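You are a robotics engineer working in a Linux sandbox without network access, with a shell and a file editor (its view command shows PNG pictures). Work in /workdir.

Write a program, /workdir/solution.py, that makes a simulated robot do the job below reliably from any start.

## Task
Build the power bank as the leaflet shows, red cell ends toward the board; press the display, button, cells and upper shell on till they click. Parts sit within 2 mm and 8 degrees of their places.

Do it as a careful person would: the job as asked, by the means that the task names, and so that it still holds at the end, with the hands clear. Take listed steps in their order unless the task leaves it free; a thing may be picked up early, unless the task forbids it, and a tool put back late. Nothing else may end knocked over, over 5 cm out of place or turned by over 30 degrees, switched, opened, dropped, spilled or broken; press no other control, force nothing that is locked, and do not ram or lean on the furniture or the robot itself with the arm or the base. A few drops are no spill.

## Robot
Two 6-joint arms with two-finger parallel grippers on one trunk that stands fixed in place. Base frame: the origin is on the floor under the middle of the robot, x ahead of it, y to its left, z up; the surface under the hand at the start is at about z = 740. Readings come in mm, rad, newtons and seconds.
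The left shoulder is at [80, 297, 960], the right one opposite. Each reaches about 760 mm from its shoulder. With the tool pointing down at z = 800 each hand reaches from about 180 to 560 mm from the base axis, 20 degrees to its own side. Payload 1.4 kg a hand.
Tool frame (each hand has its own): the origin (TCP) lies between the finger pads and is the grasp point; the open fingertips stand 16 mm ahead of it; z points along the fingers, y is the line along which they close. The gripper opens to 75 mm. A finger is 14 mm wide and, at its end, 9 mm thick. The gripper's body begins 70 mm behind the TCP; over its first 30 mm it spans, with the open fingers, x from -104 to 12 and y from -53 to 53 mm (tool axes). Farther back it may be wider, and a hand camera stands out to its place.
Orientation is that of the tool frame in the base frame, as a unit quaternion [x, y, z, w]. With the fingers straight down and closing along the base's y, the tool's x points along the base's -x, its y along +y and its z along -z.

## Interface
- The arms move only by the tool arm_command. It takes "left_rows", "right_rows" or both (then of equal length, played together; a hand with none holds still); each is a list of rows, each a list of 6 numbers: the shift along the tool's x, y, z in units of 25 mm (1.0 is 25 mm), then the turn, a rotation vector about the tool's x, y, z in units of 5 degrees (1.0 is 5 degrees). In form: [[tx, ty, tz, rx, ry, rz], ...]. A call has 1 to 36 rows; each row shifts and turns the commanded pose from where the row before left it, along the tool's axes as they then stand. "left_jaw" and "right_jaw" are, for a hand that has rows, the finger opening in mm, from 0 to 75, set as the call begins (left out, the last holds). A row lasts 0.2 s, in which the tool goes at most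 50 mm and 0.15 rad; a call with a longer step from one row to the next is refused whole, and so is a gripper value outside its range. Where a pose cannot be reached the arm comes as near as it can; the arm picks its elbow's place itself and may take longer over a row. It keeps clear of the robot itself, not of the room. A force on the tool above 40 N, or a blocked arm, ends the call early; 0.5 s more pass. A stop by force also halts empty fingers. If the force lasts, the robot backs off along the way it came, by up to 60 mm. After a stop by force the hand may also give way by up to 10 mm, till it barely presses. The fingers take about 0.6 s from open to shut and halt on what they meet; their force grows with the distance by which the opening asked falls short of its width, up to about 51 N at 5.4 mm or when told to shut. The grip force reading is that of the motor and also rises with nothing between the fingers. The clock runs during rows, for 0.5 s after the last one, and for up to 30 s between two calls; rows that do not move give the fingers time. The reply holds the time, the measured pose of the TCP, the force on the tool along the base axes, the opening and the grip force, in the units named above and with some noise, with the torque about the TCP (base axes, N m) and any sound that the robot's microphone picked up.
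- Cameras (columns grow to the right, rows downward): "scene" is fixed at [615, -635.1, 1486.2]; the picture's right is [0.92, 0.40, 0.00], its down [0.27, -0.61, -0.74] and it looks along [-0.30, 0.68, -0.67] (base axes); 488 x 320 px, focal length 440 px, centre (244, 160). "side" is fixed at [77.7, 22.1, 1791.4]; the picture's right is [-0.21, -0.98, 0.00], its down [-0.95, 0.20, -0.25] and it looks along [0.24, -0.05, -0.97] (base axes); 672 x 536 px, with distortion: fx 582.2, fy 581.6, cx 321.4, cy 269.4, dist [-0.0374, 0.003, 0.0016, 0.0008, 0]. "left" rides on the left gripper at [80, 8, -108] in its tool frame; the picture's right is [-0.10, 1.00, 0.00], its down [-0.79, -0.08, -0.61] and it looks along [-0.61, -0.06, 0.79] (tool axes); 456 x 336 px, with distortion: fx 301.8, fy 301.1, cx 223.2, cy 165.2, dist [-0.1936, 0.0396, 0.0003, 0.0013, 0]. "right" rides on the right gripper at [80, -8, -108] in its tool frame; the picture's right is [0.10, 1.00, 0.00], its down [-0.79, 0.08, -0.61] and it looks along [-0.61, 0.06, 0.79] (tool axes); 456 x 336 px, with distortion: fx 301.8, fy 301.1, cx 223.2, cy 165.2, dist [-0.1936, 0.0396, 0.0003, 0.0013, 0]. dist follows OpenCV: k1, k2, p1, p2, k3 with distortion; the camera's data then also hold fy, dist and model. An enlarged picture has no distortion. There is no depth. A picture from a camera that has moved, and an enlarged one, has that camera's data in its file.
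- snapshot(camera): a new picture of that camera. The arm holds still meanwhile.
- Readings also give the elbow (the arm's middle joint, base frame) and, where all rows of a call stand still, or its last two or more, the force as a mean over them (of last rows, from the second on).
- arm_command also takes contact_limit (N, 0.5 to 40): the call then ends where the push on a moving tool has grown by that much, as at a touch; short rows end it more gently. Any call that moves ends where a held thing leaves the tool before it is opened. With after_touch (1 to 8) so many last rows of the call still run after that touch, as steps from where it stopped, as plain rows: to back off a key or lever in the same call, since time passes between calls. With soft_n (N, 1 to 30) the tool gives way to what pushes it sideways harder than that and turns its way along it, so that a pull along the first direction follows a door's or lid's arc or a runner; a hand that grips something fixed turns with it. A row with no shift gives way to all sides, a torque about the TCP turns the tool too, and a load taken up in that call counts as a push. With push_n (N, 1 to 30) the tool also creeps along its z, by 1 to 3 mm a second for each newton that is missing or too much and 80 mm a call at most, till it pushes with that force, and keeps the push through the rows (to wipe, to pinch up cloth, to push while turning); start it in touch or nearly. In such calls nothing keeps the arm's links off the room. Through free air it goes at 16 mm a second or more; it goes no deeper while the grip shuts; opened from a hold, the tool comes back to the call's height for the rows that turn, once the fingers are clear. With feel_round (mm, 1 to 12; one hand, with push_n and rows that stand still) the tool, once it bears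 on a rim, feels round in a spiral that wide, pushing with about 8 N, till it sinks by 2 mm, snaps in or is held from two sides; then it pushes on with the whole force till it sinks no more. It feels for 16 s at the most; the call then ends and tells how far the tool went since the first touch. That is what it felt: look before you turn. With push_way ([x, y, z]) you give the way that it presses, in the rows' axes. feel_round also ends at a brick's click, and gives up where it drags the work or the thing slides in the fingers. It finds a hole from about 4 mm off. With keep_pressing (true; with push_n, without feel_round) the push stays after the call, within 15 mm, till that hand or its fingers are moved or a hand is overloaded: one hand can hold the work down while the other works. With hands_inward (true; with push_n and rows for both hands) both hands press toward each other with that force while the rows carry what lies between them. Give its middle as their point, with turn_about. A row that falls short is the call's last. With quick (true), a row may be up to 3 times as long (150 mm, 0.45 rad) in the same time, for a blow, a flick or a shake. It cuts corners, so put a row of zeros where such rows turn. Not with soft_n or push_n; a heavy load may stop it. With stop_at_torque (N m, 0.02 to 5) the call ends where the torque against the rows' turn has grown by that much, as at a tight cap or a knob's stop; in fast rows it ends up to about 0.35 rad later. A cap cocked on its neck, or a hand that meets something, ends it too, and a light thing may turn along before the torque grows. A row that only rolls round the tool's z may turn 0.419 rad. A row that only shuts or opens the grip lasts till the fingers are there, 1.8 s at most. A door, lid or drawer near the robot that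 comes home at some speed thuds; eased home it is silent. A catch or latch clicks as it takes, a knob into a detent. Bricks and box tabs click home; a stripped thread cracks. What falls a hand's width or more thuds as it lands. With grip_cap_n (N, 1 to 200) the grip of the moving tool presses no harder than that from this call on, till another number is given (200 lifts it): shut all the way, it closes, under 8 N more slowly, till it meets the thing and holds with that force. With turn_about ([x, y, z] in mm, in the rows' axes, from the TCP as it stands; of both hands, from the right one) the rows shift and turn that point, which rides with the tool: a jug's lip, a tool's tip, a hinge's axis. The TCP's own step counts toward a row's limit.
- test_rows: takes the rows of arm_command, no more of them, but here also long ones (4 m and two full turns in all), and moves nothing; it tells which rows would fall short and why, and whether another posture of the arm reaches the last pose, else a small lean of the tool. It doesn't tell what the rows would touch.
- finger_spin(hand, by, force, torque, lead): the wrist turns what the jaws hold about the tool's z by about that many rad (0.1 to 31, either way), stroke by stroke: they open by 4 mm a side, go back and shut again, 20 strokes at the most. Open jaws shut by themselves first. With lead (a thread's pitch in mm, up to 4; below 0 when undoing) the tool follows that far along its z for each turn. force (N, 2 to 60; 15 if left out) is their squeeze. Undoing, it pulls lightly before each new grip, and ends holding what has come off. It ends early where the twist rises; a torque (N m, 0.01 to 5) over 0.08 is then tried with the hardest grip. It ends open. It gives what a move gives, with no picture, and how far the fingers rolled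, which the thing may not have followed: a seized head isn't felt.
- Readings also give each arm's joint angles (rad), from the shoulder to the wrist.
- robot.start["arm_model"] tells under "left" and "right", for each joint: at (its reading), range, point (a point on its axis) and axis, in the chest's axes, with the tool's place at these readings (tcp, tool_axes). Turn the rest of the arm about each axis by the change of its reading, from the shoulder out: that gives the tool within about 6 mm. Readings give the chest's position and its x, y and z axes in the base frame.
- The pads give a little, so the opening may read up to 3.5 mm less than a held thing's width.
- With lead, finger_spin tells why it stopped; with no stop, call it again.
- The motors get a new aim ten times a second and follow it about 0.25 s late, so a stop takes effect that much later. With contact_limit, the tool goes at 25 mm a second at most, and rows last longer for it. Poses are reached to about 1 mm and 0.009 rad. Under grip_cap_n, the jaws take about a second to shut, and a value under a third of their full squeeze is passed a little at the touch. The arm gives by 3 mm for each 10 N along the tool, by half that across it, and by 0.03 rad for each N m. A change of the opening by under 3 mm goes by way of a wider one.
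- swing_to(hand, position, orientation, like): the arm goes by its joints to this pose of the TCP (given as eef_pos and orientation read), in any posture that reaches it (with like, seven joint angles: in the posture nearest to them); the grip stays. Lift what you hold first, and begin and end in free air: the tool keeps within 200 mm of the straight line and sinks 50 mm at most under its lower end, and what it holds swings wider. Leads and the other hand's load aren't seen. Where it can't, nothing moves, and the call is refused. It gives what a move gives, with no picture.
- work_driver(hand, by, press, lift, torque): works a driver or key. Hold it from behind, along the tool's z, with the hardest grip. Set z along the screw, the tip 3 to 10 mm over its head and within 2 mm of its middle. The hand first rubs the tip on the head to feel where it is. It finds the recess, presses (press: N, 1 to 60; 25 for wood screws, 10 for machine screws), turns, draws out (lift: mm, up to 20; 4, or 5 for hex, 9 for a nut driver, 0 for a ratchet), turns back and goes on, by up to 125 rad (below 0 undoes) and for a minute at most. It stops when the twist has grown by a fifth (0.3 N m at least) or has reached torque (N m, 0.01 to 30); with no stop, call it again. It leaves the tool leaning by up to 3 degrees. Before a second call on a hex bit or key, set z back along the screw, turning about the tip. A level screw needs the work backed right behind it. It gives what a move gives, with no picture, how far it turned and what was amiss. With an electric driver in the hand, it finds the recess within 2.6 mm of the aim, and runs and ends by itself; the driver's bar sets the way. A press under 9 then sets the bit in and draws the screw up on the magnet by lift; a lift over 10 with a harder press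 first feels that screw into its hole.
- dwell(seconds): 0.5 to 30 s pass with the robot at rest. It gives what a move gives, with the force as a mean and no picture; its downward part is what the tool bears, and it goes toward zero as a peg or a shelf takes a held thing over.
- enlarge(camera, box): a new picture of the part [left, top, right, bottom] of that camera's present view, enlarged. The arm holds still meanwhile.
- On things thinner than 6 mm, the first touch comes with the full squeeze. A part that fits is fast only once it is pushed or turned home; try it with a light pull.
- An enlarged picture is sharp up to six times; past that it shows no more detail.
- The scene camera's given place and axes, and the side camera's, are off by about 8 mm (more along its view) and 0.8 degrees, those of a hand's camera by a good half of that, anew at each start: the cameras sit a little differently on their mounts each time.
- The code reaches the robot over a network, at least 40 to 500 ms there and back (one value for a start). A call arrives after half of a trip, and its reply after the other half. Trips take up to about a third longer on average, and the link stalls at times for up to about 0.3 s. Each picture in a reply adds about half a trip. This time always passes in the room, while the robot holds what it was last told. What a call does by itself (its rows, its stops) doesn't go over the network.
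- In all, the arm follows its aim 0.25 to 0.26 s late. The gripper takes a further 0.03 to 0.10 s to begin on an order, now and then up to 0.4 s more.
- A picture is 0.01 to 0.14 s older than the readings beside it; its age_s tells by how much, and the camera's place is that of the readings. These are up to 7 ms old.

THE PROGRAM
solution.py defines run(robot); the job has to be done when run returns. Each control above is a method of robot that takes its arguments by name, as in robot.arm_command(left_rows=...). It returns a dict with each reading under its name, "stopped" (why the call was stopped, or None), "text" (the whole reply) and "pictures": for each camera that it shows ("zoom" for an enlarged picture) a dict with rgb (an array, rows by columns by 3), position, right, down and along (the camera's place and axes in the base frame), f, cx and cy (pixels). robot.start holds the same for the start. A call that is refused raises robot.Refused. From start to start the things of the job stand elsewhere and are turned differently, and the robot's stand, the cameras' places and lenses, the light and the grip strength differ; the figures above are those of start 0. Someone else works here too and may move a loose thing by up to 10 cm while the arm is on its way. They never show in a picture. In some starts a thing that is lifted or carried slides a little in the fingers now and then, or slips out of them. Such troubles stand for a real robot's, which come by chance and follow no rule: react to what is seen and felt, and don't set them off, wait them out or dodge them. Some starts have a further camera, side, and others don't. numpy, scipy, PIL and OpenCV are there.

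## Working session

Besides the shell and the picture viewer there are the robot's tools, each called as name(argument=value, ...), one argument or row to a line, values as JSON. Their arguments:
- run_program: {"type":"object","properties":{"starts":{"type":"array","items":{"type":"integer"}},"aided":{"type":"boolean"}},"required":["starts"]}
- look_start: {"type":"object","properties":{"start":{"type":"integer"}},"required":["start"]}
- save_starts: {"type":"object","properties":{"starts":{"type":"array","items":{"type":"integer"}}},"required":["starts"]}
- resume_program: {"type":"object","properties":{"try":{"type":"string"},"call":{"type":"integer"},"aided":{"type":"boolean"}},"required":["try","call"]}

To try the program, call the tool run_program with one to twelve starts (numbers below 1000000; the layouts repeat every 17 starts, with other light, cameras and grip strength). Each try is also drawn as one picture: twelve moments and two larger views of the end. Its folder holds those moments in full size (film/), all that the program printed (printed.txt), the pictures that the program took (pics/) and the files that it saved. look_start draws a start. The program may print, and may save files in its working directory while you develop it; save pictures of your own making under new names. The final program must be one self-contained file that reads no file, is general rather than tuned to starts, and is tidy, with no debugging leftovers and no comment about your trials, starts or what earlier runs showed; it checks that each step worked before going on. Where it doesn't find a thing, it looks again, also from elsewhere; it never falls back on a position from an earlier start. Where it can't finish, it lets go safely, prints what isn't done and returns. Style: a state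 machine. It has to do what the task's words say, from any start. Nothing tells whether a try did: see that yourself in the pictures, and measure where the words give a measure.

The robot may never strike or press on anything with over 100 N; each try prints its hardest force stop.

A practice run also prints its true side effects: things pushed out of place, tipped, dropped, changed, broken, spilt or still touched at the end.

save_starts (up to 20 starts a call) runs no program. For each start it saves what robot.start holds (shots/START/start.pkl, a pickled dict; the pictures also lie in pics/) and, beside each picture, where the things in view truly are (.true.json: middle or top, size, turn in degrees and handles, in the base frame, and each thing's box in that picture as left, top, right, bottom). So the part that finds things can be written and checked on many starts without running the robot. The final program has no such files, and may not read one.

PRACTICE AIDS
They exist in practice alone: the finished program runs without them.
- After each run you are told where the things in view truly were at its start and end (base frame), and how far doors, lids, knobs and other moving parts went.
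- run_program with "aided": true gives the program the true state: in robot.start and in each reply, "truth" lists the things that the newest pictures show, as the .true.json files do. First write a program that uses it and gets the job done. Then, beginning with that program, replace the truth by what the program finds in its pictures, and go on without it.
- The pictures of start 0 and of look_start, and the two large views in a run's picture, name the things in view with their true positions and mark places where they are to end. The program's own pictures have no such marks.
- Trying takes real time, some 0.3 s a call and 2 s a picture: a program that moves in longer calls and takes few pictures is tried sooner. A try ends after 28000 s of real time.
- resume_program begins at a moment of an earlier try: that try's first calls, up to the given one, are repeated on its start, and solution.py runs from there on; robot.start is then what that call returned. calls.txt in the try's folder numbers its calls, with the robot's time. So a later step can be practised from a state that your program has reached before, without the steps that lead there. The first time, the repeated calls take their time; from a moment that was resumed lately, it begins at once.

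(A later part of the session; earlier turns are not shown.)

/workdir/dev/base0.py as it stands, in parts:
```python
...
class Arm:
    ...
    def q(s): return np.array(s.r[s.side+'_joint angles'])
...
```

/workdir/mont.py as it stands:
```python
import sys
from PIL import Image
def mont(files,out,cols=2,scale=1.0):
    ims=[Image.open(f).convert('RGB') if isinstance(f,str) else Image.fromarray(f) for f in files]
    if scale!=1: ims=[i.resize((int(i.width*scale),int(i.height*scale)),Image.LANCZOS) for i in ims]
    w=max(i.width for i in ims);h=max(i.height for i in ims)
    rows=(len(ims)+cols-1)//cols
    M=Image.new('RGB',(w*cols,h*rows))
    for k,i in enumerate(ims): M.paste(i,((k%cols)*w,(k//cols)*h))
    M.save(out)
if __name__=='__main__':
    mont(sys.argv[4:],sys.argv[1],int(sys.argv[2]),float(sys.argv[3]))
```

run_program(
  starts=[3],
)

```text
start 3: the program ran to its end; ended at 18 s after 24 calls; force stops 0; side effects: none; picture: runs/005_start3/film.png
truly, at the start (base frame, mm): white lower shell middle [306.0, 31.0, 747.0], turned 90.0 degrees; black contact bar middle [277.0, -243.0, 748.0], turned -81.0 degrees; yellow torch module middle [456.0, -238.0, 748.0], turned -101.0 degrees; green charger board middle [243.0, 76.0, 744.0], turned -87.0 degrees; blue charge display middle [273.0, -109.0, 747.0], turned -74.0 degrees; red button cap middle [391.0, -38.0, 751.0], turned -22.0 degrees; purple cell middle [247.0, 182.0, 749.0], turned 37.0 degrees; purple cell middle [447.0, 66.0, 752.0], turned -70.0 degrees; purple cell middle [465.0, -42.0, 752.0], turned 19.0 degrees; purple cell middle [536.0, 234.0, 752.0], turned 93.0 degrees; grey upper shell middle [331.0, 304.0, 748.0], turned 93.0 degrees; red banana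 plug middle [429.0, -378.0, 745.0], turned -90.0 degrees; red test lead middle [320.0, -410.0, 743.0]; red banana plug middle [429.0, -442.0, 745.0], turned -90.0 degrees; leaflet middle [706.0, 80.0, 873.0], turned -86.0 degrees
truly, at the end (base frame, mm): white lower shell middle [335.0, -50.0, 747.0], turned 90.0 degrees; black contact bar middle [277.0, -243.0, 748.0], turned -81.0 degrees; yellow torch module middle [456.0, -238.0, 748.0], turned -101.0 degrees; green charger board middle [243.0, 76.0, 744.0], turned -87.0 degrees; blue charge display middle [273.0, -109.0, 747.0], turned -74.0 degrees; red button cap middle [391.0, -38.0, 751.0], turned -22.0 degrees; purple cell middle [247.0, 182.0, 749.0], turned 37.0 degrees; purple cell middle [447.0, 66.0, 752.0], turned -70.0 degrees; purple cell middle [465.0, -42.0, 752.0], turned 19.0 degrees; purple cell middle [536.0, 234.0, 752.0], turned 93.0 degrees; grey upper shell middle [331.0, 304.0, 748.0], turned 93.0 degrees; red test lead middle [320.0, -410.0, 743.0]; red banana plug middle [429.0, -378.0, 745.0], turned -90.0 degrees
a [330.  31. 900.] [332.1, 31.8, 902.6] [331.4  31.3 903.1] [-1.1 -0.2 -0.1] [0.806 0.756 0.    1.089 1.279 1.56  0.806]
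   (334, 456, 3) 242.8 223.6 164.0 0.72
a [345.  31. 830.] [343.9, 34.5, 839.6] [344.8  35.4 840.4] [-0.8  0.1  0.2] [0.791 0.86  0.    1.157 1.114 1.56  0.796]
   (334, 456, 3) 242.8 223.6 164.0 0.59
   (334, 456, 3) 586.2 213.6 262.3 0.49
b [330. -35. 790.] [325.6, -35.3, 784.7] [325.6 -35.5 786.1] [0.2 1.1 0.2] [0.702 0.731 0.    1.627 0.803 1.56  0.709]
   (334, 456, 3) 242.8 223.6 164.0 0.53
   (334, 456, 3) 634.0 212.5 280.4 0.47
c [330.  31. 790.] [331.5, 30.7, 793.2] [331.1  30.3 793.2] [-0.9  0.   0. ] [0.805 0.866 0.    1.342 0.922 1.56  0.805]
   (334, 456, 3) 242.8 223.6 164.0 0.47
   (334, 456, 3) 634.0 212.5 280.4 0.47
d [330. 100. 790.] [333.1, 99.9, 795.6] [332.5 101.2 796.2] [-1.1  0.   0. ] [0.899 1.119 0.    0.846 1.159 1.559 0.899]
   (334, 456, 3) 242.8 223.6 164.0 0.58
   (334, 456, 3) 634.0 212.5 280.4 0.46
e [306. 140. 800.] [328.2, 128.5, 797.5] [327.5 128.5 797.7] [ 0.4 -4.6 48.8] [0.988 1.347 0.    0.377 1.34  1.566 0.267]
   (334, 456, 3) 242.8 223.6 164.0 0.7
   (334, 456, 3) 622.3 212.6 323.7 0.49
f [306.  60. 800.] [257.0, 57.8, 786.7] [257.   57.6 786.6] [-0.5  2.  48.2] [1.033 0.899 0.    1.316 0.962 1.566 0.304]
   (334, 456, 3) 242.8 223.6 164.0 0.55
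   (334, 456, 3) 622.3 212.6 323.7 0.47
g [306. -20. 800.] [212.2, 18.1, 788.9] [211.   17.8 789.4] [-0.3  1.  48.1] [1.082 0.679 0.    1.705 0.778 1.566 0.351]
   (334, 456, 3) 242.8 223.6 164.0 0.49
   (334, 456, 3) 622.3 212.6 323.7 0.44
```

```bash
cd /workdir; R=runs/005_start3; ls $R; python3 mont.py tmp/a.png 3 1 $R/pics/00{1,2,3,4,5,6,7,8,9}_zoom.png
```

```text
calls.txt
film
film.png
log.pkl
pics
printed.txt
solution.pyTraceback (most recent call last):
  File "/workdir/mont.py", line 12, in <module>
    mont(sys.argv[4:],sys.argv[1],int(sys.argv[2]),float(sys.argv[3]))
    ~~~~^^^^^^^^^^^^^^^^^^^^^^^^^^^^^^^^^^^^^^^^^^^^^^^^^^^^^^^^^^^^^^
  File "/workdir/mont.py", line 4, in mont
    ims=[Image.open(f).convert('RGB') if isinstance(f,str) else Image.fromarray(f) for f in files]
         ~~~~~~~~~~^^^
    fp = builtins.open(filename, "rb")
FileNotFoundError: [Errno 2] No such file or directory: 'runs/005_start3/pics/001_zoom.png'
```

View /workdir/tmp/a.png

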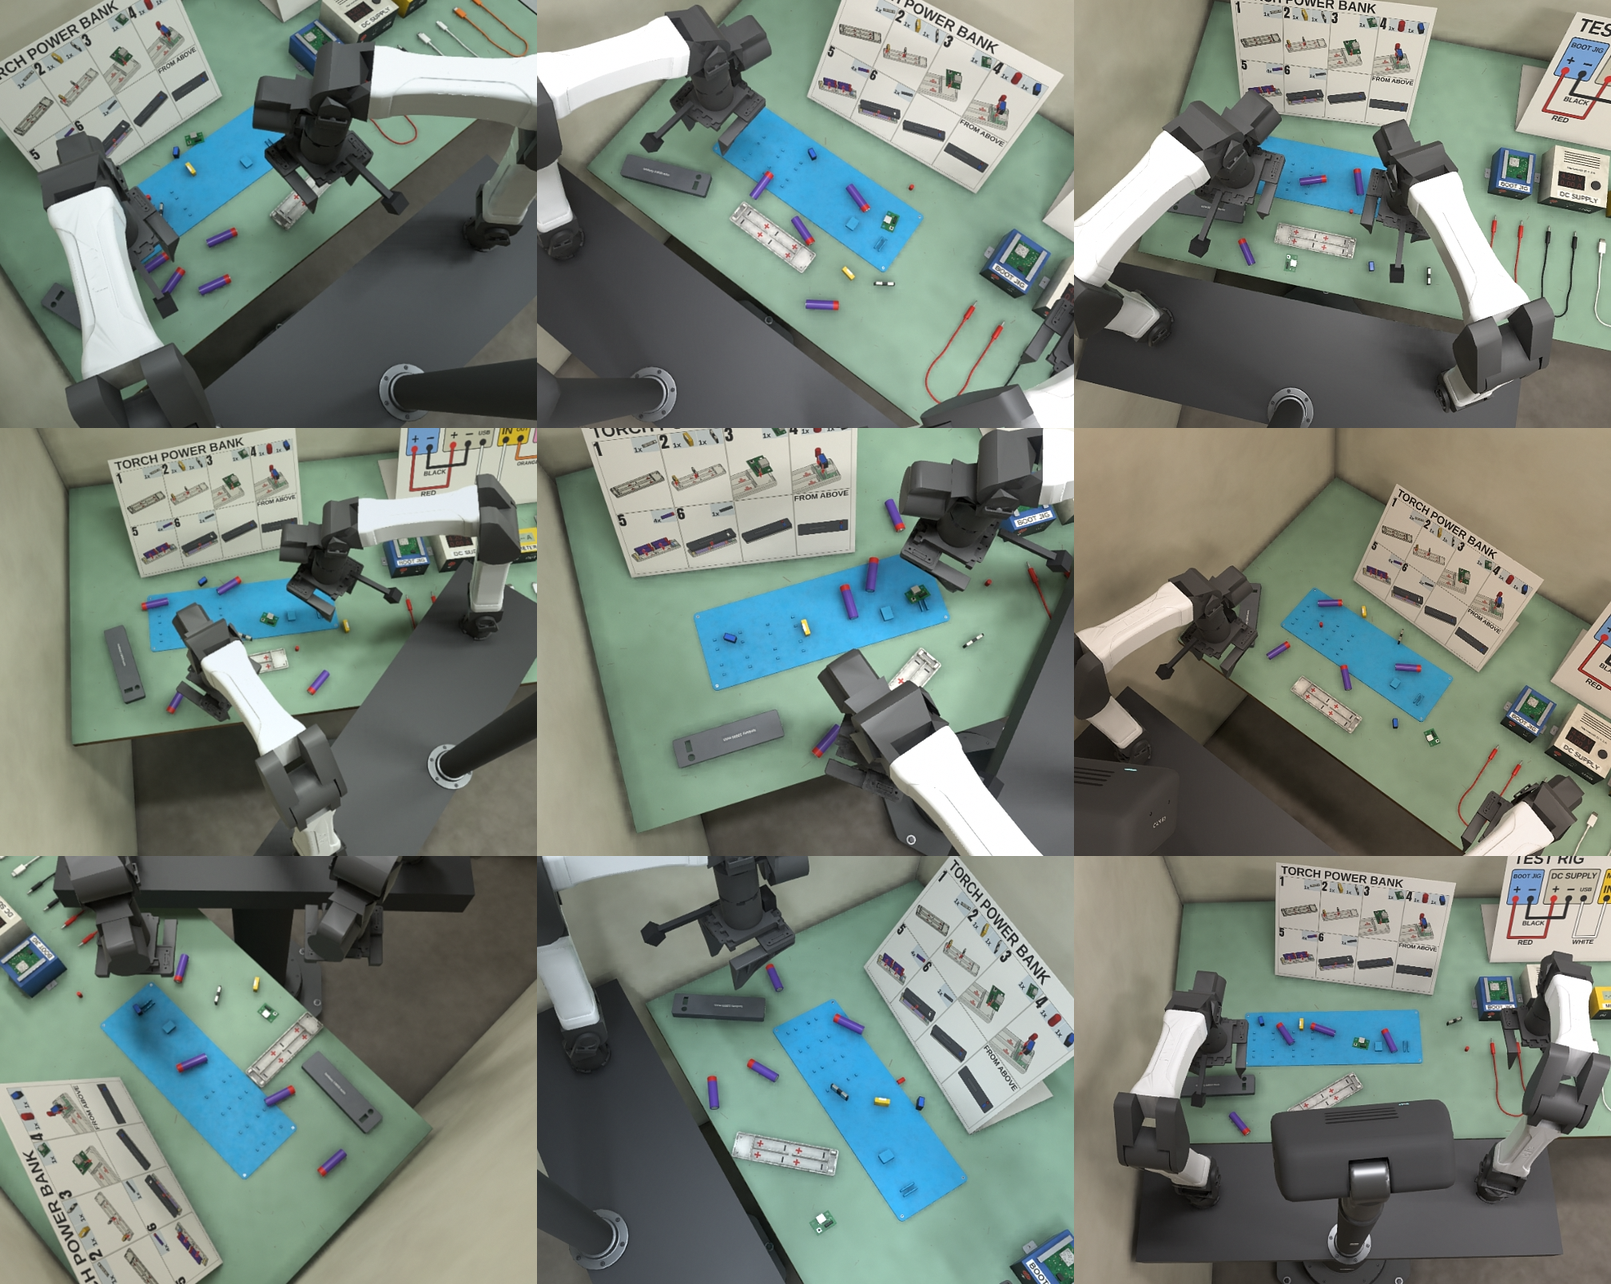

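View /workdir/runs/005_start3/film.png

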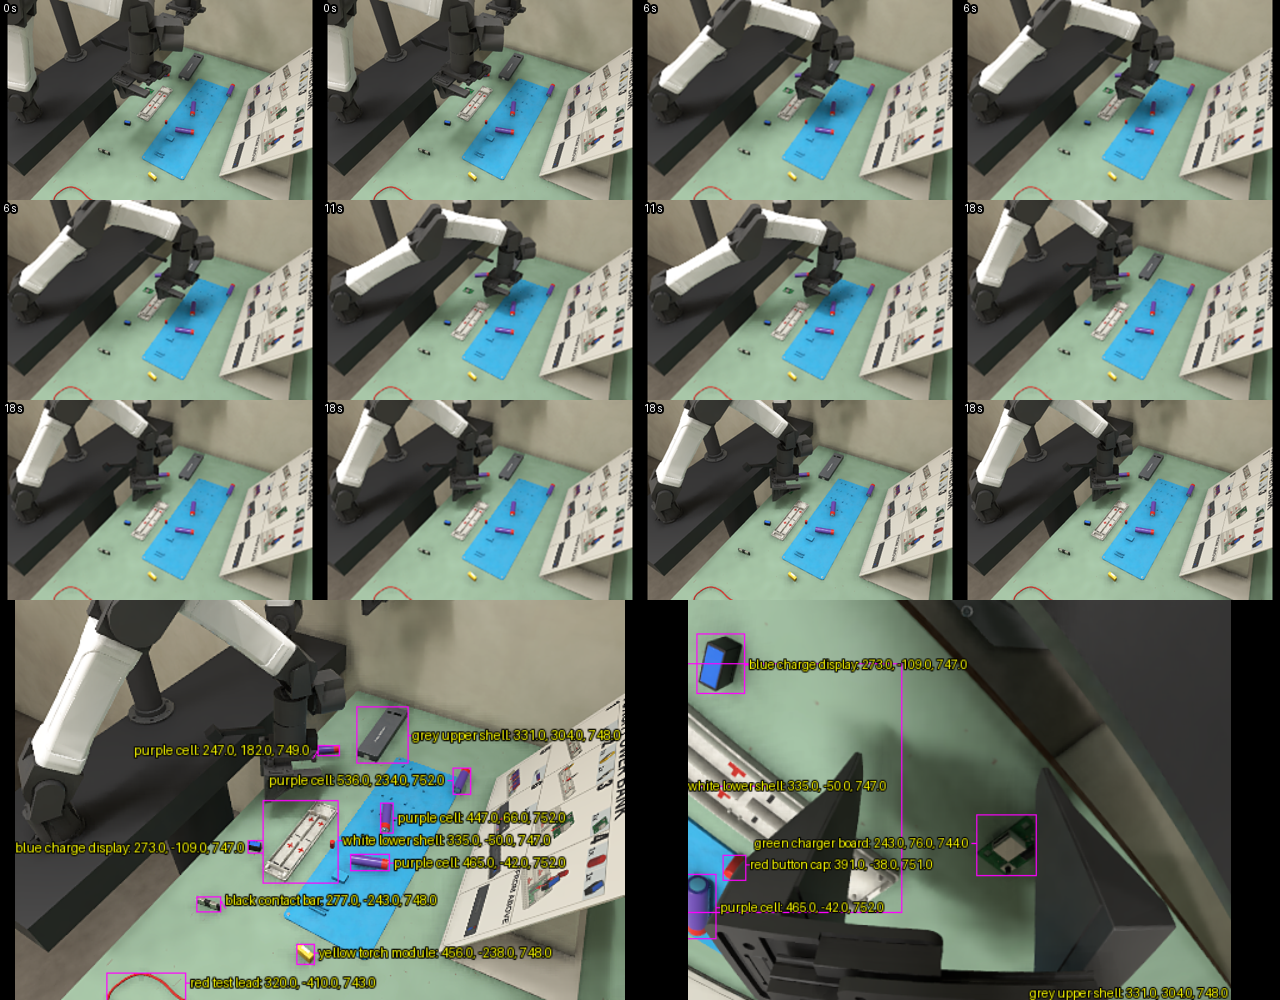

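```bash
cd /workdir; R=runs/005_start3; ls $R/pics/*zoom.png | tr '\n' ' '; python3 mont.py tmp/a.png 3 1 $(ls $R/pics/*zoom.png | head -9)
```

```text
runs/005_start3/pics/003_zoom.png runs/005_start3/pics/006_zoom.png runs/005_start3/pics/007_zoom.png runs/005_start3/pics/009_zoom.png runs/005_start3/pics/010_zoom.png runs/005_start3/pics/012_zoom.png runs/005_start3/pics/013_zoom.png runs/005_start3/pics/016_zoom.png runs/005_start3/pics/017_zoom.png runs/005_start3/pics/019_zoom.png runs/005_start3/pics/020_zoom.png runs/005_start3/pics/022_zoom.png runs/005_start3/pics/023_zoom.png runs/005_start3/pics/026_zoom.png runs/005_start3/pics/027_zoom.png 
```

View /workdir/tmp/a.png

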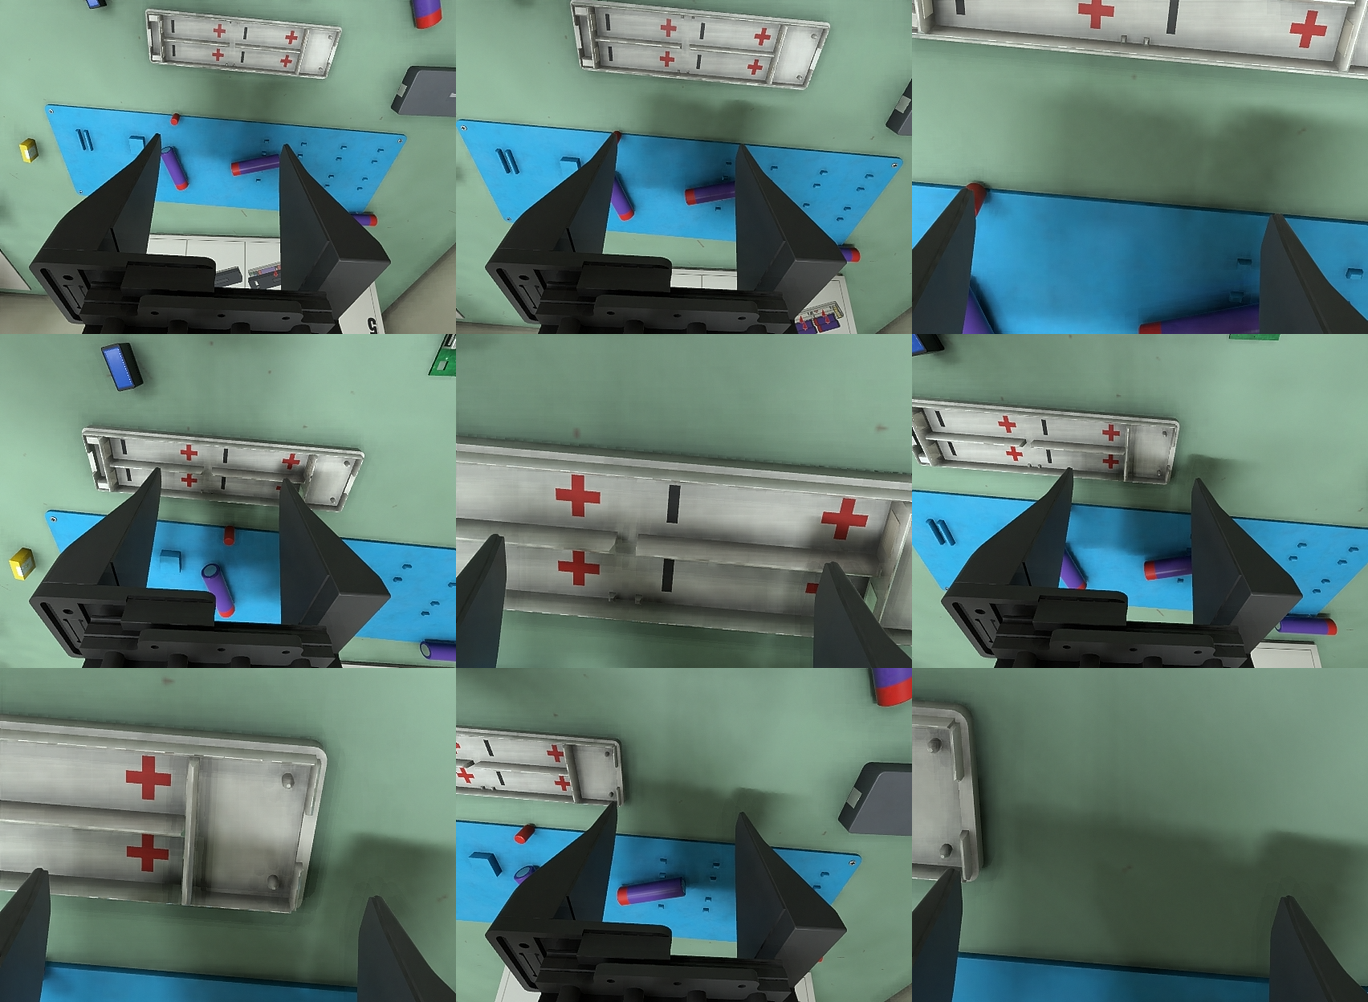

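```bash
cd /workdir; cat > dev/kin.py <<'E'
import math
import numpy as np
from scipy.spatial.transform import Rotation
def unit(v):
    v = np.asarray(v, float)
    return v / np.linalg.norm(v)
def rot(v):
    import cv2
    return cv2.Rodrigues(np.asarray(v, float))[0]
def pose(p=(0, 0, 0), R=np.eye(3)):
    T = np.eye(4); T[:3, :3] = R; T[:3, 3] = p
    return T
import pickle
L=pickle.load(open('runs/005_start3/log.pkl','rb'))
M=L[0][1]
for side in ('left','right'):
    m=M[side]
    P=np.array(m['point']);A=np.array(m['axis']);q=np.array(m['at'])
    tcp=np.array(m['tcp']);ax=np.array(m['tool_axes']).T
    # intersection of 5 and 6
    t=np.linalg.lstsq(np.c_[A[5],-A[6]],P[6]-P[5],rcond=None)[0]
    W=P[5]+t[0]*A[5]; W2=P[6]+t[1]*A[6]
    print(side,q,'W',W,W2,'J4->W',np.linalg.norm(W-P[4]),'W in tool',ax.T@(W-tcp),'axis6 in tool',ax.T@A[6])
    print(np.linalg.norm(P[3]-P[1]),np.linalg.norm(P[4]-P[3]),np.linalg.norm((P[1]-P[0])[:2]),P[0],P[1], 'off plane',[(np.dot(x-P[0],A[1])).round(2) for x in (P[1],P[3],P[4],W)])
    e=np.cross(A[1],[0,0,1]);
    ang=lambda v:math.atan2(v@e,v[2])
    print(ang(P[3]-P[1])-q[1],ang(P[4]-P[3])-q[1]-q[3],ang(W-P[4])-q[1]-q[3]-q[4],ang(A[5])-q[1]-q[3]-q[4], math.atan2(e[1],e[0]))
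E
python3 dev/kin.py; python3 - <<'E'
import pickle
L=pickle.load(open('/workdir/runs/005_start3/log.pkl','rb'))
for e in L:
    if e[0]=='move': print(e[3]['text'][-420:].replace('\n',' | '))
E
cat runs/005_start3/calls.txt | tr '\n' ';'
```

```text
left [0.48363 0.17715 0.      1.52664 1.42611 1.58249 0.48223] W [341.7553873  152.05055964 212.83817692] [341.74318597 152.02731717 212.83787022] J4->W 73.96759471977066 W in tool [-4.40733604e+01  2.24487065e-02 -1.66270650e+02] axis6 in tool [ 9.31300000e-05 -2.10300000e-05 -1.00007366e+00]
264.0385199170757 252.19668911387393 19.994499243541966 [ 60.  300.  -40.9] [ 77.7 290.7   0. ] off plane [np.float64(-0.0), np.float64(-0.06), np.float64(-0.05), np.float64(0.04)]
0.00013356519911536524 -0.23986074810873537 -0.0007423662145527032 -1.5708039046202484 -0.48363957743306996
right [0.55292 0.2899  0.      1.58546 1.23918 1.55648 0.551  ] W [ 357.1665529  -116.65650609  162.82856892] [ 357.15212715 -116.63315117  162.82896209] J4->W 73.998537183888 W in tool [-4.40582146e+01 -4.36579871e-02 -1.66317385e+02] axis6 in tool [ 4.3590000e-05 -3.0370000e-05  9.9993746e-01]
264.0203211875934 252.2318774461309 19.981241202688086 [  60.  -300.   -40.9] [  77.  -289.5    0. ] off plane [np.float64(0.01), np.float64(0.07), np.float64(0.08), np.float64(-0.05)]
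4.993204635922455e-05 -0.24029397329306534 3.7180349151455516e-05 -4.712438480473565 0.5529389984364982
 | right_orientation: [-0.001, 1.0, 0.013, 0.008] | right_force: [-0.4, -0.5, -0.1] | right_torque: [-0.02, 0.04, 0.02] | right_width: 75.2 | right_grasp_force: 0.0 | right_joint angles: [0.553, 0.29, 0.0, 1.585, 1.239, 1.557, 0.552] | right_elbow: [143.8, -251.6, 1210.4] | left joints allow a turn about the tool's z of: [1.745, -2.618] | chest position: [0.8, 0.6, 960.1] | chest axes: [[1.0, 0.0, 0.0], [0.0, 1.0, 0.0], [0.0, 0.0, 1.0]]
 | right_orientation: [-0.001, 1.0, 0.01, 0.002] | right_force: [-8.4, -9.5, -3.7] | right_torque: [0.14, -0.06, 0.03] | right_width: 75.2 | right_grasp_force: 0.0 | right_joint angles: [0.806, 0.756, 0.0, 1.089, 1.279, 1.56, 0.806] | right_elbow: [197.8, -154.4, 1153.3] | right joints allow a turn about the tool's z of: [1.222, -2.967] | chest position: [0.8, 0.6, 960.1] | chest axes: [[1.0, 0.0, 0.0], [0.0, 1.0, 0.0], [0.0, 0.0, 1.0]]
] | right_orientation: [0.002, 1.0, 0.007, -0.001] | right_force: [-1.6, 0.1, 1.8] | right_torque: [-0.04, 0.12, -0.08] | right_width: 75.2 | right_grasp_force: 0.1 | right_joint angles: [0.791, 0.86, 0.0, 1.157, 1.114, 1.56, 0.796] | right_elbow: [212.9, -144.0, 1134.2] | right joints allow a turn about the tool's z of: [1.222, -2.967] | chest position: [0.8, 0.6, 960.1] | chest axes: [[1.0, 0.0, 0.0], [0.0, 1.0, 0.0], [0.0, 0.0, 1.0]]
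7] | right_orientation: [0.002, 1.0, -0.002, -0.01] | right_force: [6.9, 5.7, -1.2] | right_torque: [0.01, 0.16, -0.1] | right_width: 75.2 | right_grasp_force: 0.0 | right_joint angles: [0.702, 0.731, 0.0, 1.627, 0.803, 1.56, 0.709] | right_elbow: [211.7, -173.5, 1155.8] | right joints allow a turn about the tool's z of: [1.222, -2.793] | chest position: [0.8, 0.6, 960.1] | chest axes: [[1.0, 0.0, 0.0], [0.0, 1.0, 0.0], [0.0, 0.0, 1.0]]
793.2] | right_orientation: [0.0, 1.0, 0.008, 0.0] | right_force: [-9.2, -9.4, 0.7] | right_torque: [0.17, -0.06, 0.0] | right_width: 75.2 | right_grasp_force: 0.0 | right_joint angles: [0.805, 0.866, 0.0, 1.342, 0.922, 1.56, 0.805] | right_elbow: [211.6, -141.4, 1131.6] | right joints allow a turn about the tool's z of: [1.222, -2.967] | chest position: [0.8, 0.6, 960.1] | chest axes: [[1.0, 0.0, 0.0], [0.0, 1.0, 0.0], [0.0, 0.0, 1.0]]
 795.6] | right_orientation: [0.0, 1.0, 0.01, 0.0] | right_force: [-9.4, -13.6, 0.6] | right_torque: [0.22, 0.0, 0.07] | right_width: 75.2 | right_grasp_force: 0.0 | right_joint angles: [0.899, 1.119, 0.0, 0.846, 1.159, 1.559, 0.899] | right_elbow: [218.3, -99.5, 1078.5] | right joints allow a turn about the tool's z of: [1.047, -2.967] | chest position: [0.8, 0.6, 960.1] | chest axes: [[1.0, 0.0, 0.0], [0.0, 1.0, 0.0], [0.0, 0.0, 1.0]]
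 0.1 | right_joint angles: [0.988, 1.347, 0.0, 0.377, 1.34, 1.566, 0.267] | right_elbow: [213.4, -68.0, 1017.8] | right hand out of reach, approached as far as the arm can: row 7 (row 7: the arm can't take that pose from this posture; short by 3.0 mm and 0.052 rad) | right joints allow a turn about the tool's z of: [0.0, -0.175] | chest position: [0.8, 0.6, 960.1] | chest axes: [[1.0, 0.0, 0.0], [0.0, 1.0, 0.0], [0.0, 0.0, 1.0]]
ht_orientation: [-0.357, 0.934, -0.009, -0.015] | right_force: [7.5, 10.6, -2.6] | right_torque: [-0.1, 0.09, 0.07] | right_width: 75.2 | right_grasp_force: 0.1 | right_joint angles: [1.033, 0.899, 0.0, 1.316, 0.962, 1.566, 0.304] | right_elbow: [175.8, -103.8, 1124.8] | right joints allow a turn about the tool's z of: [1.745, -1.222] | chest position: [0.8, 0.6, 960.1] | chest axes: [[1.0, 0.0, 0.0], [0.0, 1.0, 0.0], [0.0, 0.0, 1.0]]
rasp_force: 0.1 | right_joint angles: [1.082, 0.679, 0.0, 1.705, 0.778, 1.566, 0.351] | right_elbow: [147.2, -137.9, 1165.1] | right hand out of reach, approached as far as the arm can: row 3 (row 3: the arm would meet the robot's body; short by 18.0 mm and 0.0 rad) | right joints allow a turn about the tool's z of: [1.396, 0.0] | chest position: [0.8, 0.6, 960.1] | chest axes: [[1.0, 0.0, 0.0], [0.0, 1.0, 0.0], [0.0, 0.0, 1.0]]
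1 2.3 s arm_command;2 4.1 s arm_command;3 4.3 s enlarge;4 5.7 s arm_command;5 5.8 s enlarge;6 6.1 s enlarge;7 7.4 s arm_command;8 7.6 s enlarge;9 7.9 s enlarge;10 9.2 s arm_command;11 9.4 s enlarge;12 9.6 s enlarge;13 11.2 s arm_command;14 11.3 s enlarge;15 11.6 s enlarge;16 13.9 s arm_command;17 14.1 s enlarge;18 14.4 s enlarge;19 15.8 s arm_command;20 16.0 s enlarge;21 16.2 s enlarge;22 17.6 s arm_command;23 17.7 s enlarge;24 18.0 s enlarge;
```

```bash
cd /workdir; cat > dev/base0.py <<'E'
import pickle,time,math
import numpy as np, cv2
from scipy.spatial.transform import Rotation as Rot
def pose(p=(0,0,0),R=np.eye(3)):
    T=np.eye(4);T[:3,:3]=R;T[:3,3]=p;return T
def rotv(v): return Rot.from_rotvec(np.asarray(v,float)).as_matrix()
def logr(R): return Rot.from_matrix(R).as_rotvec()
def inv(T): return pose(-T[:3,:3].T@T[:3,3],T[:3,:3].T)
DOWN=np.diag([-1.,1,-1])
def down(p,yaw,tilt=0):
    return pose(p,rotv([0,0,math.radians(yaw)])@DOWN@rotv([0,math.radians(tilt),0]))
WR=np.array([-44.05,0,-166.3]);UP=np.array([0,0,1.])
LO=np.array([-2.5,-1.53,0.25,-1.5,-1.5,-2.03]);HI=np.array([2.5,2.05,3.05,1.5,1.5,2.03])
def ik(T,sg):
    W=T[:3,3]+T[:3,:3]@WR-[60,300*sg,960];az=math.atan2(W[1],W[0])
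    e=np.array([math.cos(az),math.sin(az),0]);n=np.array([-e[1],e[0],0]);z=T[:3,2]
    phi=math.atan2(z@e,z[2])%(2*math.pi);beta=-math.asin(np.clip(z@n,-1,1))
    r=W@e-20-74*math.sin(phi);h=W[2]-74*math.cos(phi);d2=r*r+h*h
    c=(d2-264**2-252.2**2)/(2*264*252.2)
    if abs(c)>1:return None
    b=math.acos(c);q2=math.atan2(r,h)-math.atan2(252.2*math.sin(b),264+252.2*c);q3=b+0.2402
    xr=math.cos(phi)*e-math.sin(phi)*UP
    return np.array([az,q2,q3,phi-q2-q3,beta,math.atan2(np.cross(xr,T[:3,0])@z,xr@T[:3,0])])
def fk(q,sg):
    az,q2,q3,q4,beta,roll=q;phi=q2+q3+q4;a=q2+q3-0.2402
    r=20+264*math.sin(q2)+252.2*math.sin(a)+74*math.sin(phi);h=264*math.cos(q2)+252.2*math.cos(a)+74*math.cos(phi)
    R=rotv([0,0,az])@rotv([0,phi,0])@rotv([beta,0,0])@rotv([0,0,roll])
    return pose(np.array([60+r*math.cos(az),300*sg+r*math.sin(az),960+h])-R@WR,R)
def ok(T,sg):
    q=ik(T,sg);return q is not None and (q>LO).all() and (q<HI).all() and q[2]>0.5
LOG=[]
def plain(r): return {k:v for k,v in r.items() if k!='pictures'}
class Arm:
    def __init__(s,robot,side):
        s.robot=robot;s.side=side;s.sg=1 if side=='left' else -1;s.r=robot.start;s.cmd=s.read()
    def read(s): return pose(s.r[s.side+'_eef_pos'],Rot.from_quat(s.r[s.side+'_orientation']).as_matrix())
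    def q(s):
        a=s.r[s.side+'_joint angles'];return np.array([-s.sg*a[0],a[1],a[3],a[4],-s.sg*(a[5]-math.pi/2),-s.sg*a[6]])
    def rows(s,poses):
        rows=[];c=s.cmd
        for T in poses:
            D=inv(c)@T;rows.append([float(x) for x in np.r_[D[:3,3]/25,np.degrees(logr(D[:3,:3]))/5]]);c=T
        return rows
    def play(s,poses,jaw=None,**kw):
        for k in range(0,len(poses),36):
            a={s.side+'_rows':s.rows(poses[k:k+36])};a.update(kw)
            if jaw is not None:a[s.side+'_jaw']=jaw
            s.r=s.robot.arm_command(**a);s.cmd=poses[k:k+36][-1]
            LOG.append(('move',s.side,s.cmd.copy(),plain(s.r)))
            if s.r['stopped'] or 'out of reach' in s.r['text']: print('STOP',s.r['stopped'],[l for l in s.r['text'].split('\n') if 'reach' in l]);s.cmd=s.read();break
        return s.r
    def line(s,T,step=30,ang=0.12,start=None):
        c=s.cmd if start is None else start
        d=T[:3,3]-c[:3,3];w=logr(c[:3,:3].T@T[:3,:3])
        n=max(1,int(np.ceil(max(np.linalg.norm(d)/step,np.linalg.norm(w)/ang))))
        return [pose(c[:3,3]+d*k/n,c[:3,:3]@rotv(w*k/n)) for k in range(1,n+1)]
    def jline(s,T,start=None,zmin=None):
        a=ik(s.cmd if start is None else start,s.sg);b=ik(T,s.sg)
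        for n in range(1,200):
            P=[fk(a+(b-a)*k/n,s.sg) for k in range(n+1)]
            if all(np.linalg.norm(P[k+1][:3,3]-P[k][:3,3])<35 and np.linalg.norm(logr(P[k][:3,:3].T@P[k+1][:3,:3]))<0.14 for k in range(n)):return P[1:]
    def go(s,T,step=30,**kw): return s.play(s.line(T,step),**kw)
    def test(s,poses):
        r=s.robot.test_rows(**{s.side+'_rows':s.rows(poses)});return r['text']
    def zoom(s,box,tag='',cam=None):
        r=s.robot.enlarge(camera=cam or s.side,box=[int(round(b)) for b in box]);p=r['pictures']['zoom']
        LOG.append(('pic',s.side,tag,dict(p),s.cmd.copy(),plain(s.r),r.get('truth')));return p
def save(): pickle.dump(LOG,open('log.pkl','wb'))
E
cat > dev/e2.py <<'E'
def run(robot):
    arms={'left':Arm(robot,'left'),'right':Arm(robot,'right')}
    tr=robot.start['truth']
    if isinstance(tr,dict): tr=tr['things']
    things={}
    for t in tr:
        if 'size' in t and not any(w in t['name'] for w in('banana','leaf','chart')): things.setdefault(t['name'],t)
    for a in arms.values():
        a.play(a.jline(down([280,a.sg*400,980],0)))
    first=True
    for name,t in things.items():
        c=np.array(t['centre'],float);yaw=math.radians(t['yaw']);big=t['size'][0]>100
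        a=arms['left' if c[1]>0 else 'right']
        spots=[c] if not big else [c+s*np.array([math.cos(yaw),math.sin(yaw),0]) for s in(-78,0,76)]
        for k,sp in enumerate(spots):
            az=math.degrees(math.atan2(sp[1]-300*a.sg,sp[0]-60))
            for dy,tilt in [(0,22),(-100,0),(-50,-20),(0,-25),(50,-20),(100,0)] if 'upper' not in name else [(0,22),(-80,-10),(80,-10)]:
                T=down(sp,az+dy,tilt)
                cam=T[:3,:3]@np.array([80,0,-108.]);T[:3,3]=sp+cam*0.42-T[:3,0]*14
                if T[2,3]<785: T[2,3]=785
                if not ok(T,a.sg): print(name,dy,'no ik');continue
                hi=a.cmd.copy();hi[2,3]=max(hi[2,3],815);T1=T.copy();T1[2,3]=max(T[2,3],815)
                if not ok(hi,a.sg): hi=a.cmd
                if not ok(T1,a.sg): T1=T
                P=[hi]+a.jline(T1,hi)+[T]
                tx=a.test(P[:36])
                if first: print(tx); first=False
                if 'short' in tx and 'row ' in tx: print(name,dy,tx[:150]);continue
                a.play(P,jaw=75)
                r=robot.snapshot(camera=a.side)
                tt=r['truth']; tt=tt['things'] if isinstance(tt,dict) else tt
                LOG.append(('snap',a.side,name,dict(r['pictures'][a.side]),a.cmd.copy(),plain(a.r),tt))
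                a.zoom([0,0,456,336],name+'/full')
                bs=[x for x in tt if x['name']==name and 'box' in x]
                if not bs: continue
                b=min(bs,key=lambda x:np.linalg.norm(np.array(x['centre'])-c))['box']
                p=r['pictures'][a.side]
                if big:
                    d=sp-p['position'];u=p['cx']+p['f']*(d@p['right'])/(d@p['along']);v=p['cy']+p['f']*(d@p['down'])/(d@p['along']);w=62
                else:
                    u,v=(b[0]+b[2])/2,(b[1]+b[3])/2;w=max(38,(b[2]-b[0])*0.6,(b[3]-b[1])*0.6*456/336)
                try: a.zoom([max(0,u-w),max(0,v-w*336/456),min(456,u+w),min(336,v+w*336/456)],name+'/%d'%k)
                except robot.Refused as e: print(e)
        hi=a.cmd.copy();hi[2,3]=830
        if not ok(hi,a.sg): hi=a.cmd
        a.play(a.line(hi)+a.jline(down([280,a.sg*400,980],0),hi))
    save()
E
cat dev/base0.py dev/e2.py > solution.py
```

```text
(no output)
```

run_program(
  starts=[14],
  aided=true,
)

```text
start 14: the program ran to its end; ended at 243 s after 230 calls; force stops 0; side effects: none; picture: runs/006_start14/film.png
truly, at the start (base frame, mm): white lower shell middle [277.0, 0.0, 747.0], turned -75.0 degrees; black contact bar middle [465.0, -266.0, 748.0], turned 173.0 degrees; yellow torch module middle [327.0, -134.0, 748.0], turned -68.0 degrees; green charger board middle [457.0, -31.0, 747.0], turned -139.0 degrees; blue charge display middle [324.0, -251.0, 747.0], turned 149.0 degrees; red button cap middle [470.0, 275.0, 748.0], turned -52.0 degrees; purple cell middle [510.0, 177.0, 752.0], turned 91.0 degrees; purple cell middle [462.0, -115.0, 752.0], turned 168.0 degrees; purple cell middle [534.0, 236.0, 752.0], turned -2.0 degrees; purple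 cell middle [414.0, 328.0, 749.0], turned 106.0 degrees; grey upper shell middle [306.0, 238.0, 748.0], turned 67.0 degrees; red banana plug middle [430.0, -378.0, 745.0], turned -90.0 degrees; red test lead middle [320.0, -410.0, 743.0]; leaflet middle [691.0, 32.0, 873.0], turned -90.0 degrees
truly, at the end (base frame, mm): white lower shell middle [277.0, 0.0, 747.0], turned -75.0 degrees; black contact bar middle [465.0, -266.0, 748.0], turned 173.0 degrees; yellow torch module middle [327.0, -134.0, 748.0], turned -68.0 degrees; green charger board middle [457.0, -31.0, 747.0], turned -139.0 degrees; blue charge display middle [324.0, -251.0, 747.0], turned 149.0 degrees; red button cap middle [470.0, 275.0, 748.0], turned -52.0 degrees; purple cell middle [510.0, 177.0, 752.0], turned 91.0 degrees; purple cell middle [462.0, -115.0, 752.0], turned 168.0 degrees; purple cell middle [534.0, 236.0, 752.0], turned -2.0 degrees; purple cell middle [414.0, 328.0, 749.0], turned 106.0 degrees; grey upper shell middle [306.0, 238.0, 748.0], turned 67.0 degrees; red test lead middle [320.0, -410.0, 743.0]; red banana plug middle [430.0, -378.0, 745.0], turned -90.0 degrees; red banana plug middle [430.0, -442.0, 745.0], turned -90.0 degrees; black banana plug middle [430.0, -508.0, 745.0], turned -90.0 degrees
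white lower shell 0 no ik
every row is in reach
white lower shell -50 right hand would fall short: row 9 (row 9: the arm would meet the robot's body; short by 6.0 mm and 0.0 rad; no clear posture reaches the last pose fr
white lower shell -50 right hand would fall short: row 9 (row 9: the arm would meet the robot's body; short by 6.0 mm and 0.0 rad; no clear posture reaches the last pose fr
white lower shell -50 right hand would fall short: row 9 (row 9: the arm would meet the robot's body; short by 6.0 mm and 0.0 rad; no clear posture reaches the last pose fr
black contact bar 0 no ik
green charger board 0 no ik
blue charge display 0 right hand would fall short: row 9 (row 9: the arm would meet the robot's body; short by 15.0 mm and 0.0 rad; no clear posture reaches the last pose f
red button cap 0 no ik
purple cell 0 no ik
```

```bash
cd /workdir; python3 - <<'E'
import pickle,cv2,numpy as np
from mont import mont
L=pickle.load(open('runs/006_start14/log.pkl','rb'))
from collections import defaultdict
G=defaultdict(list)
for i,e in enumerate(L):
    if e[0]=='pic' and not e[2].endswith('full'):
        im=e[3]['rgb'].copy();cv2.putText(im,str(i),(5,15),0,0.5,(255,255,0),1);G[e[2]].append(im)
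print({k:len(v) for k,v in G.items()})
mont(G['white lower shell/0']+G['white lower shell/1'][:2],'tmp/a.png',3,1.2)
mont(G['white lower shell/1'][2:]+G['white lower shell/2'],'tmp/b.png',3,1.2)
mont(G['black contact bar/0'][:4]+G['yellow torch module/0'][:4]+G['blue charge display/0'][:4],'tmp/c.png',4,0.9)
mont(G['green charger board/0'][:6],'tmp/d.png',3,1.2)
E
```

```text
{}Traceback (most recent call last):
  File "<stdin>", line 10, in <module>
  File "/workdir/mont.py", line 6, in mont
    w=max(i.width for i in ims);h=max(i.height for i in ims)
ValueError: max() iterable argument is empty
```

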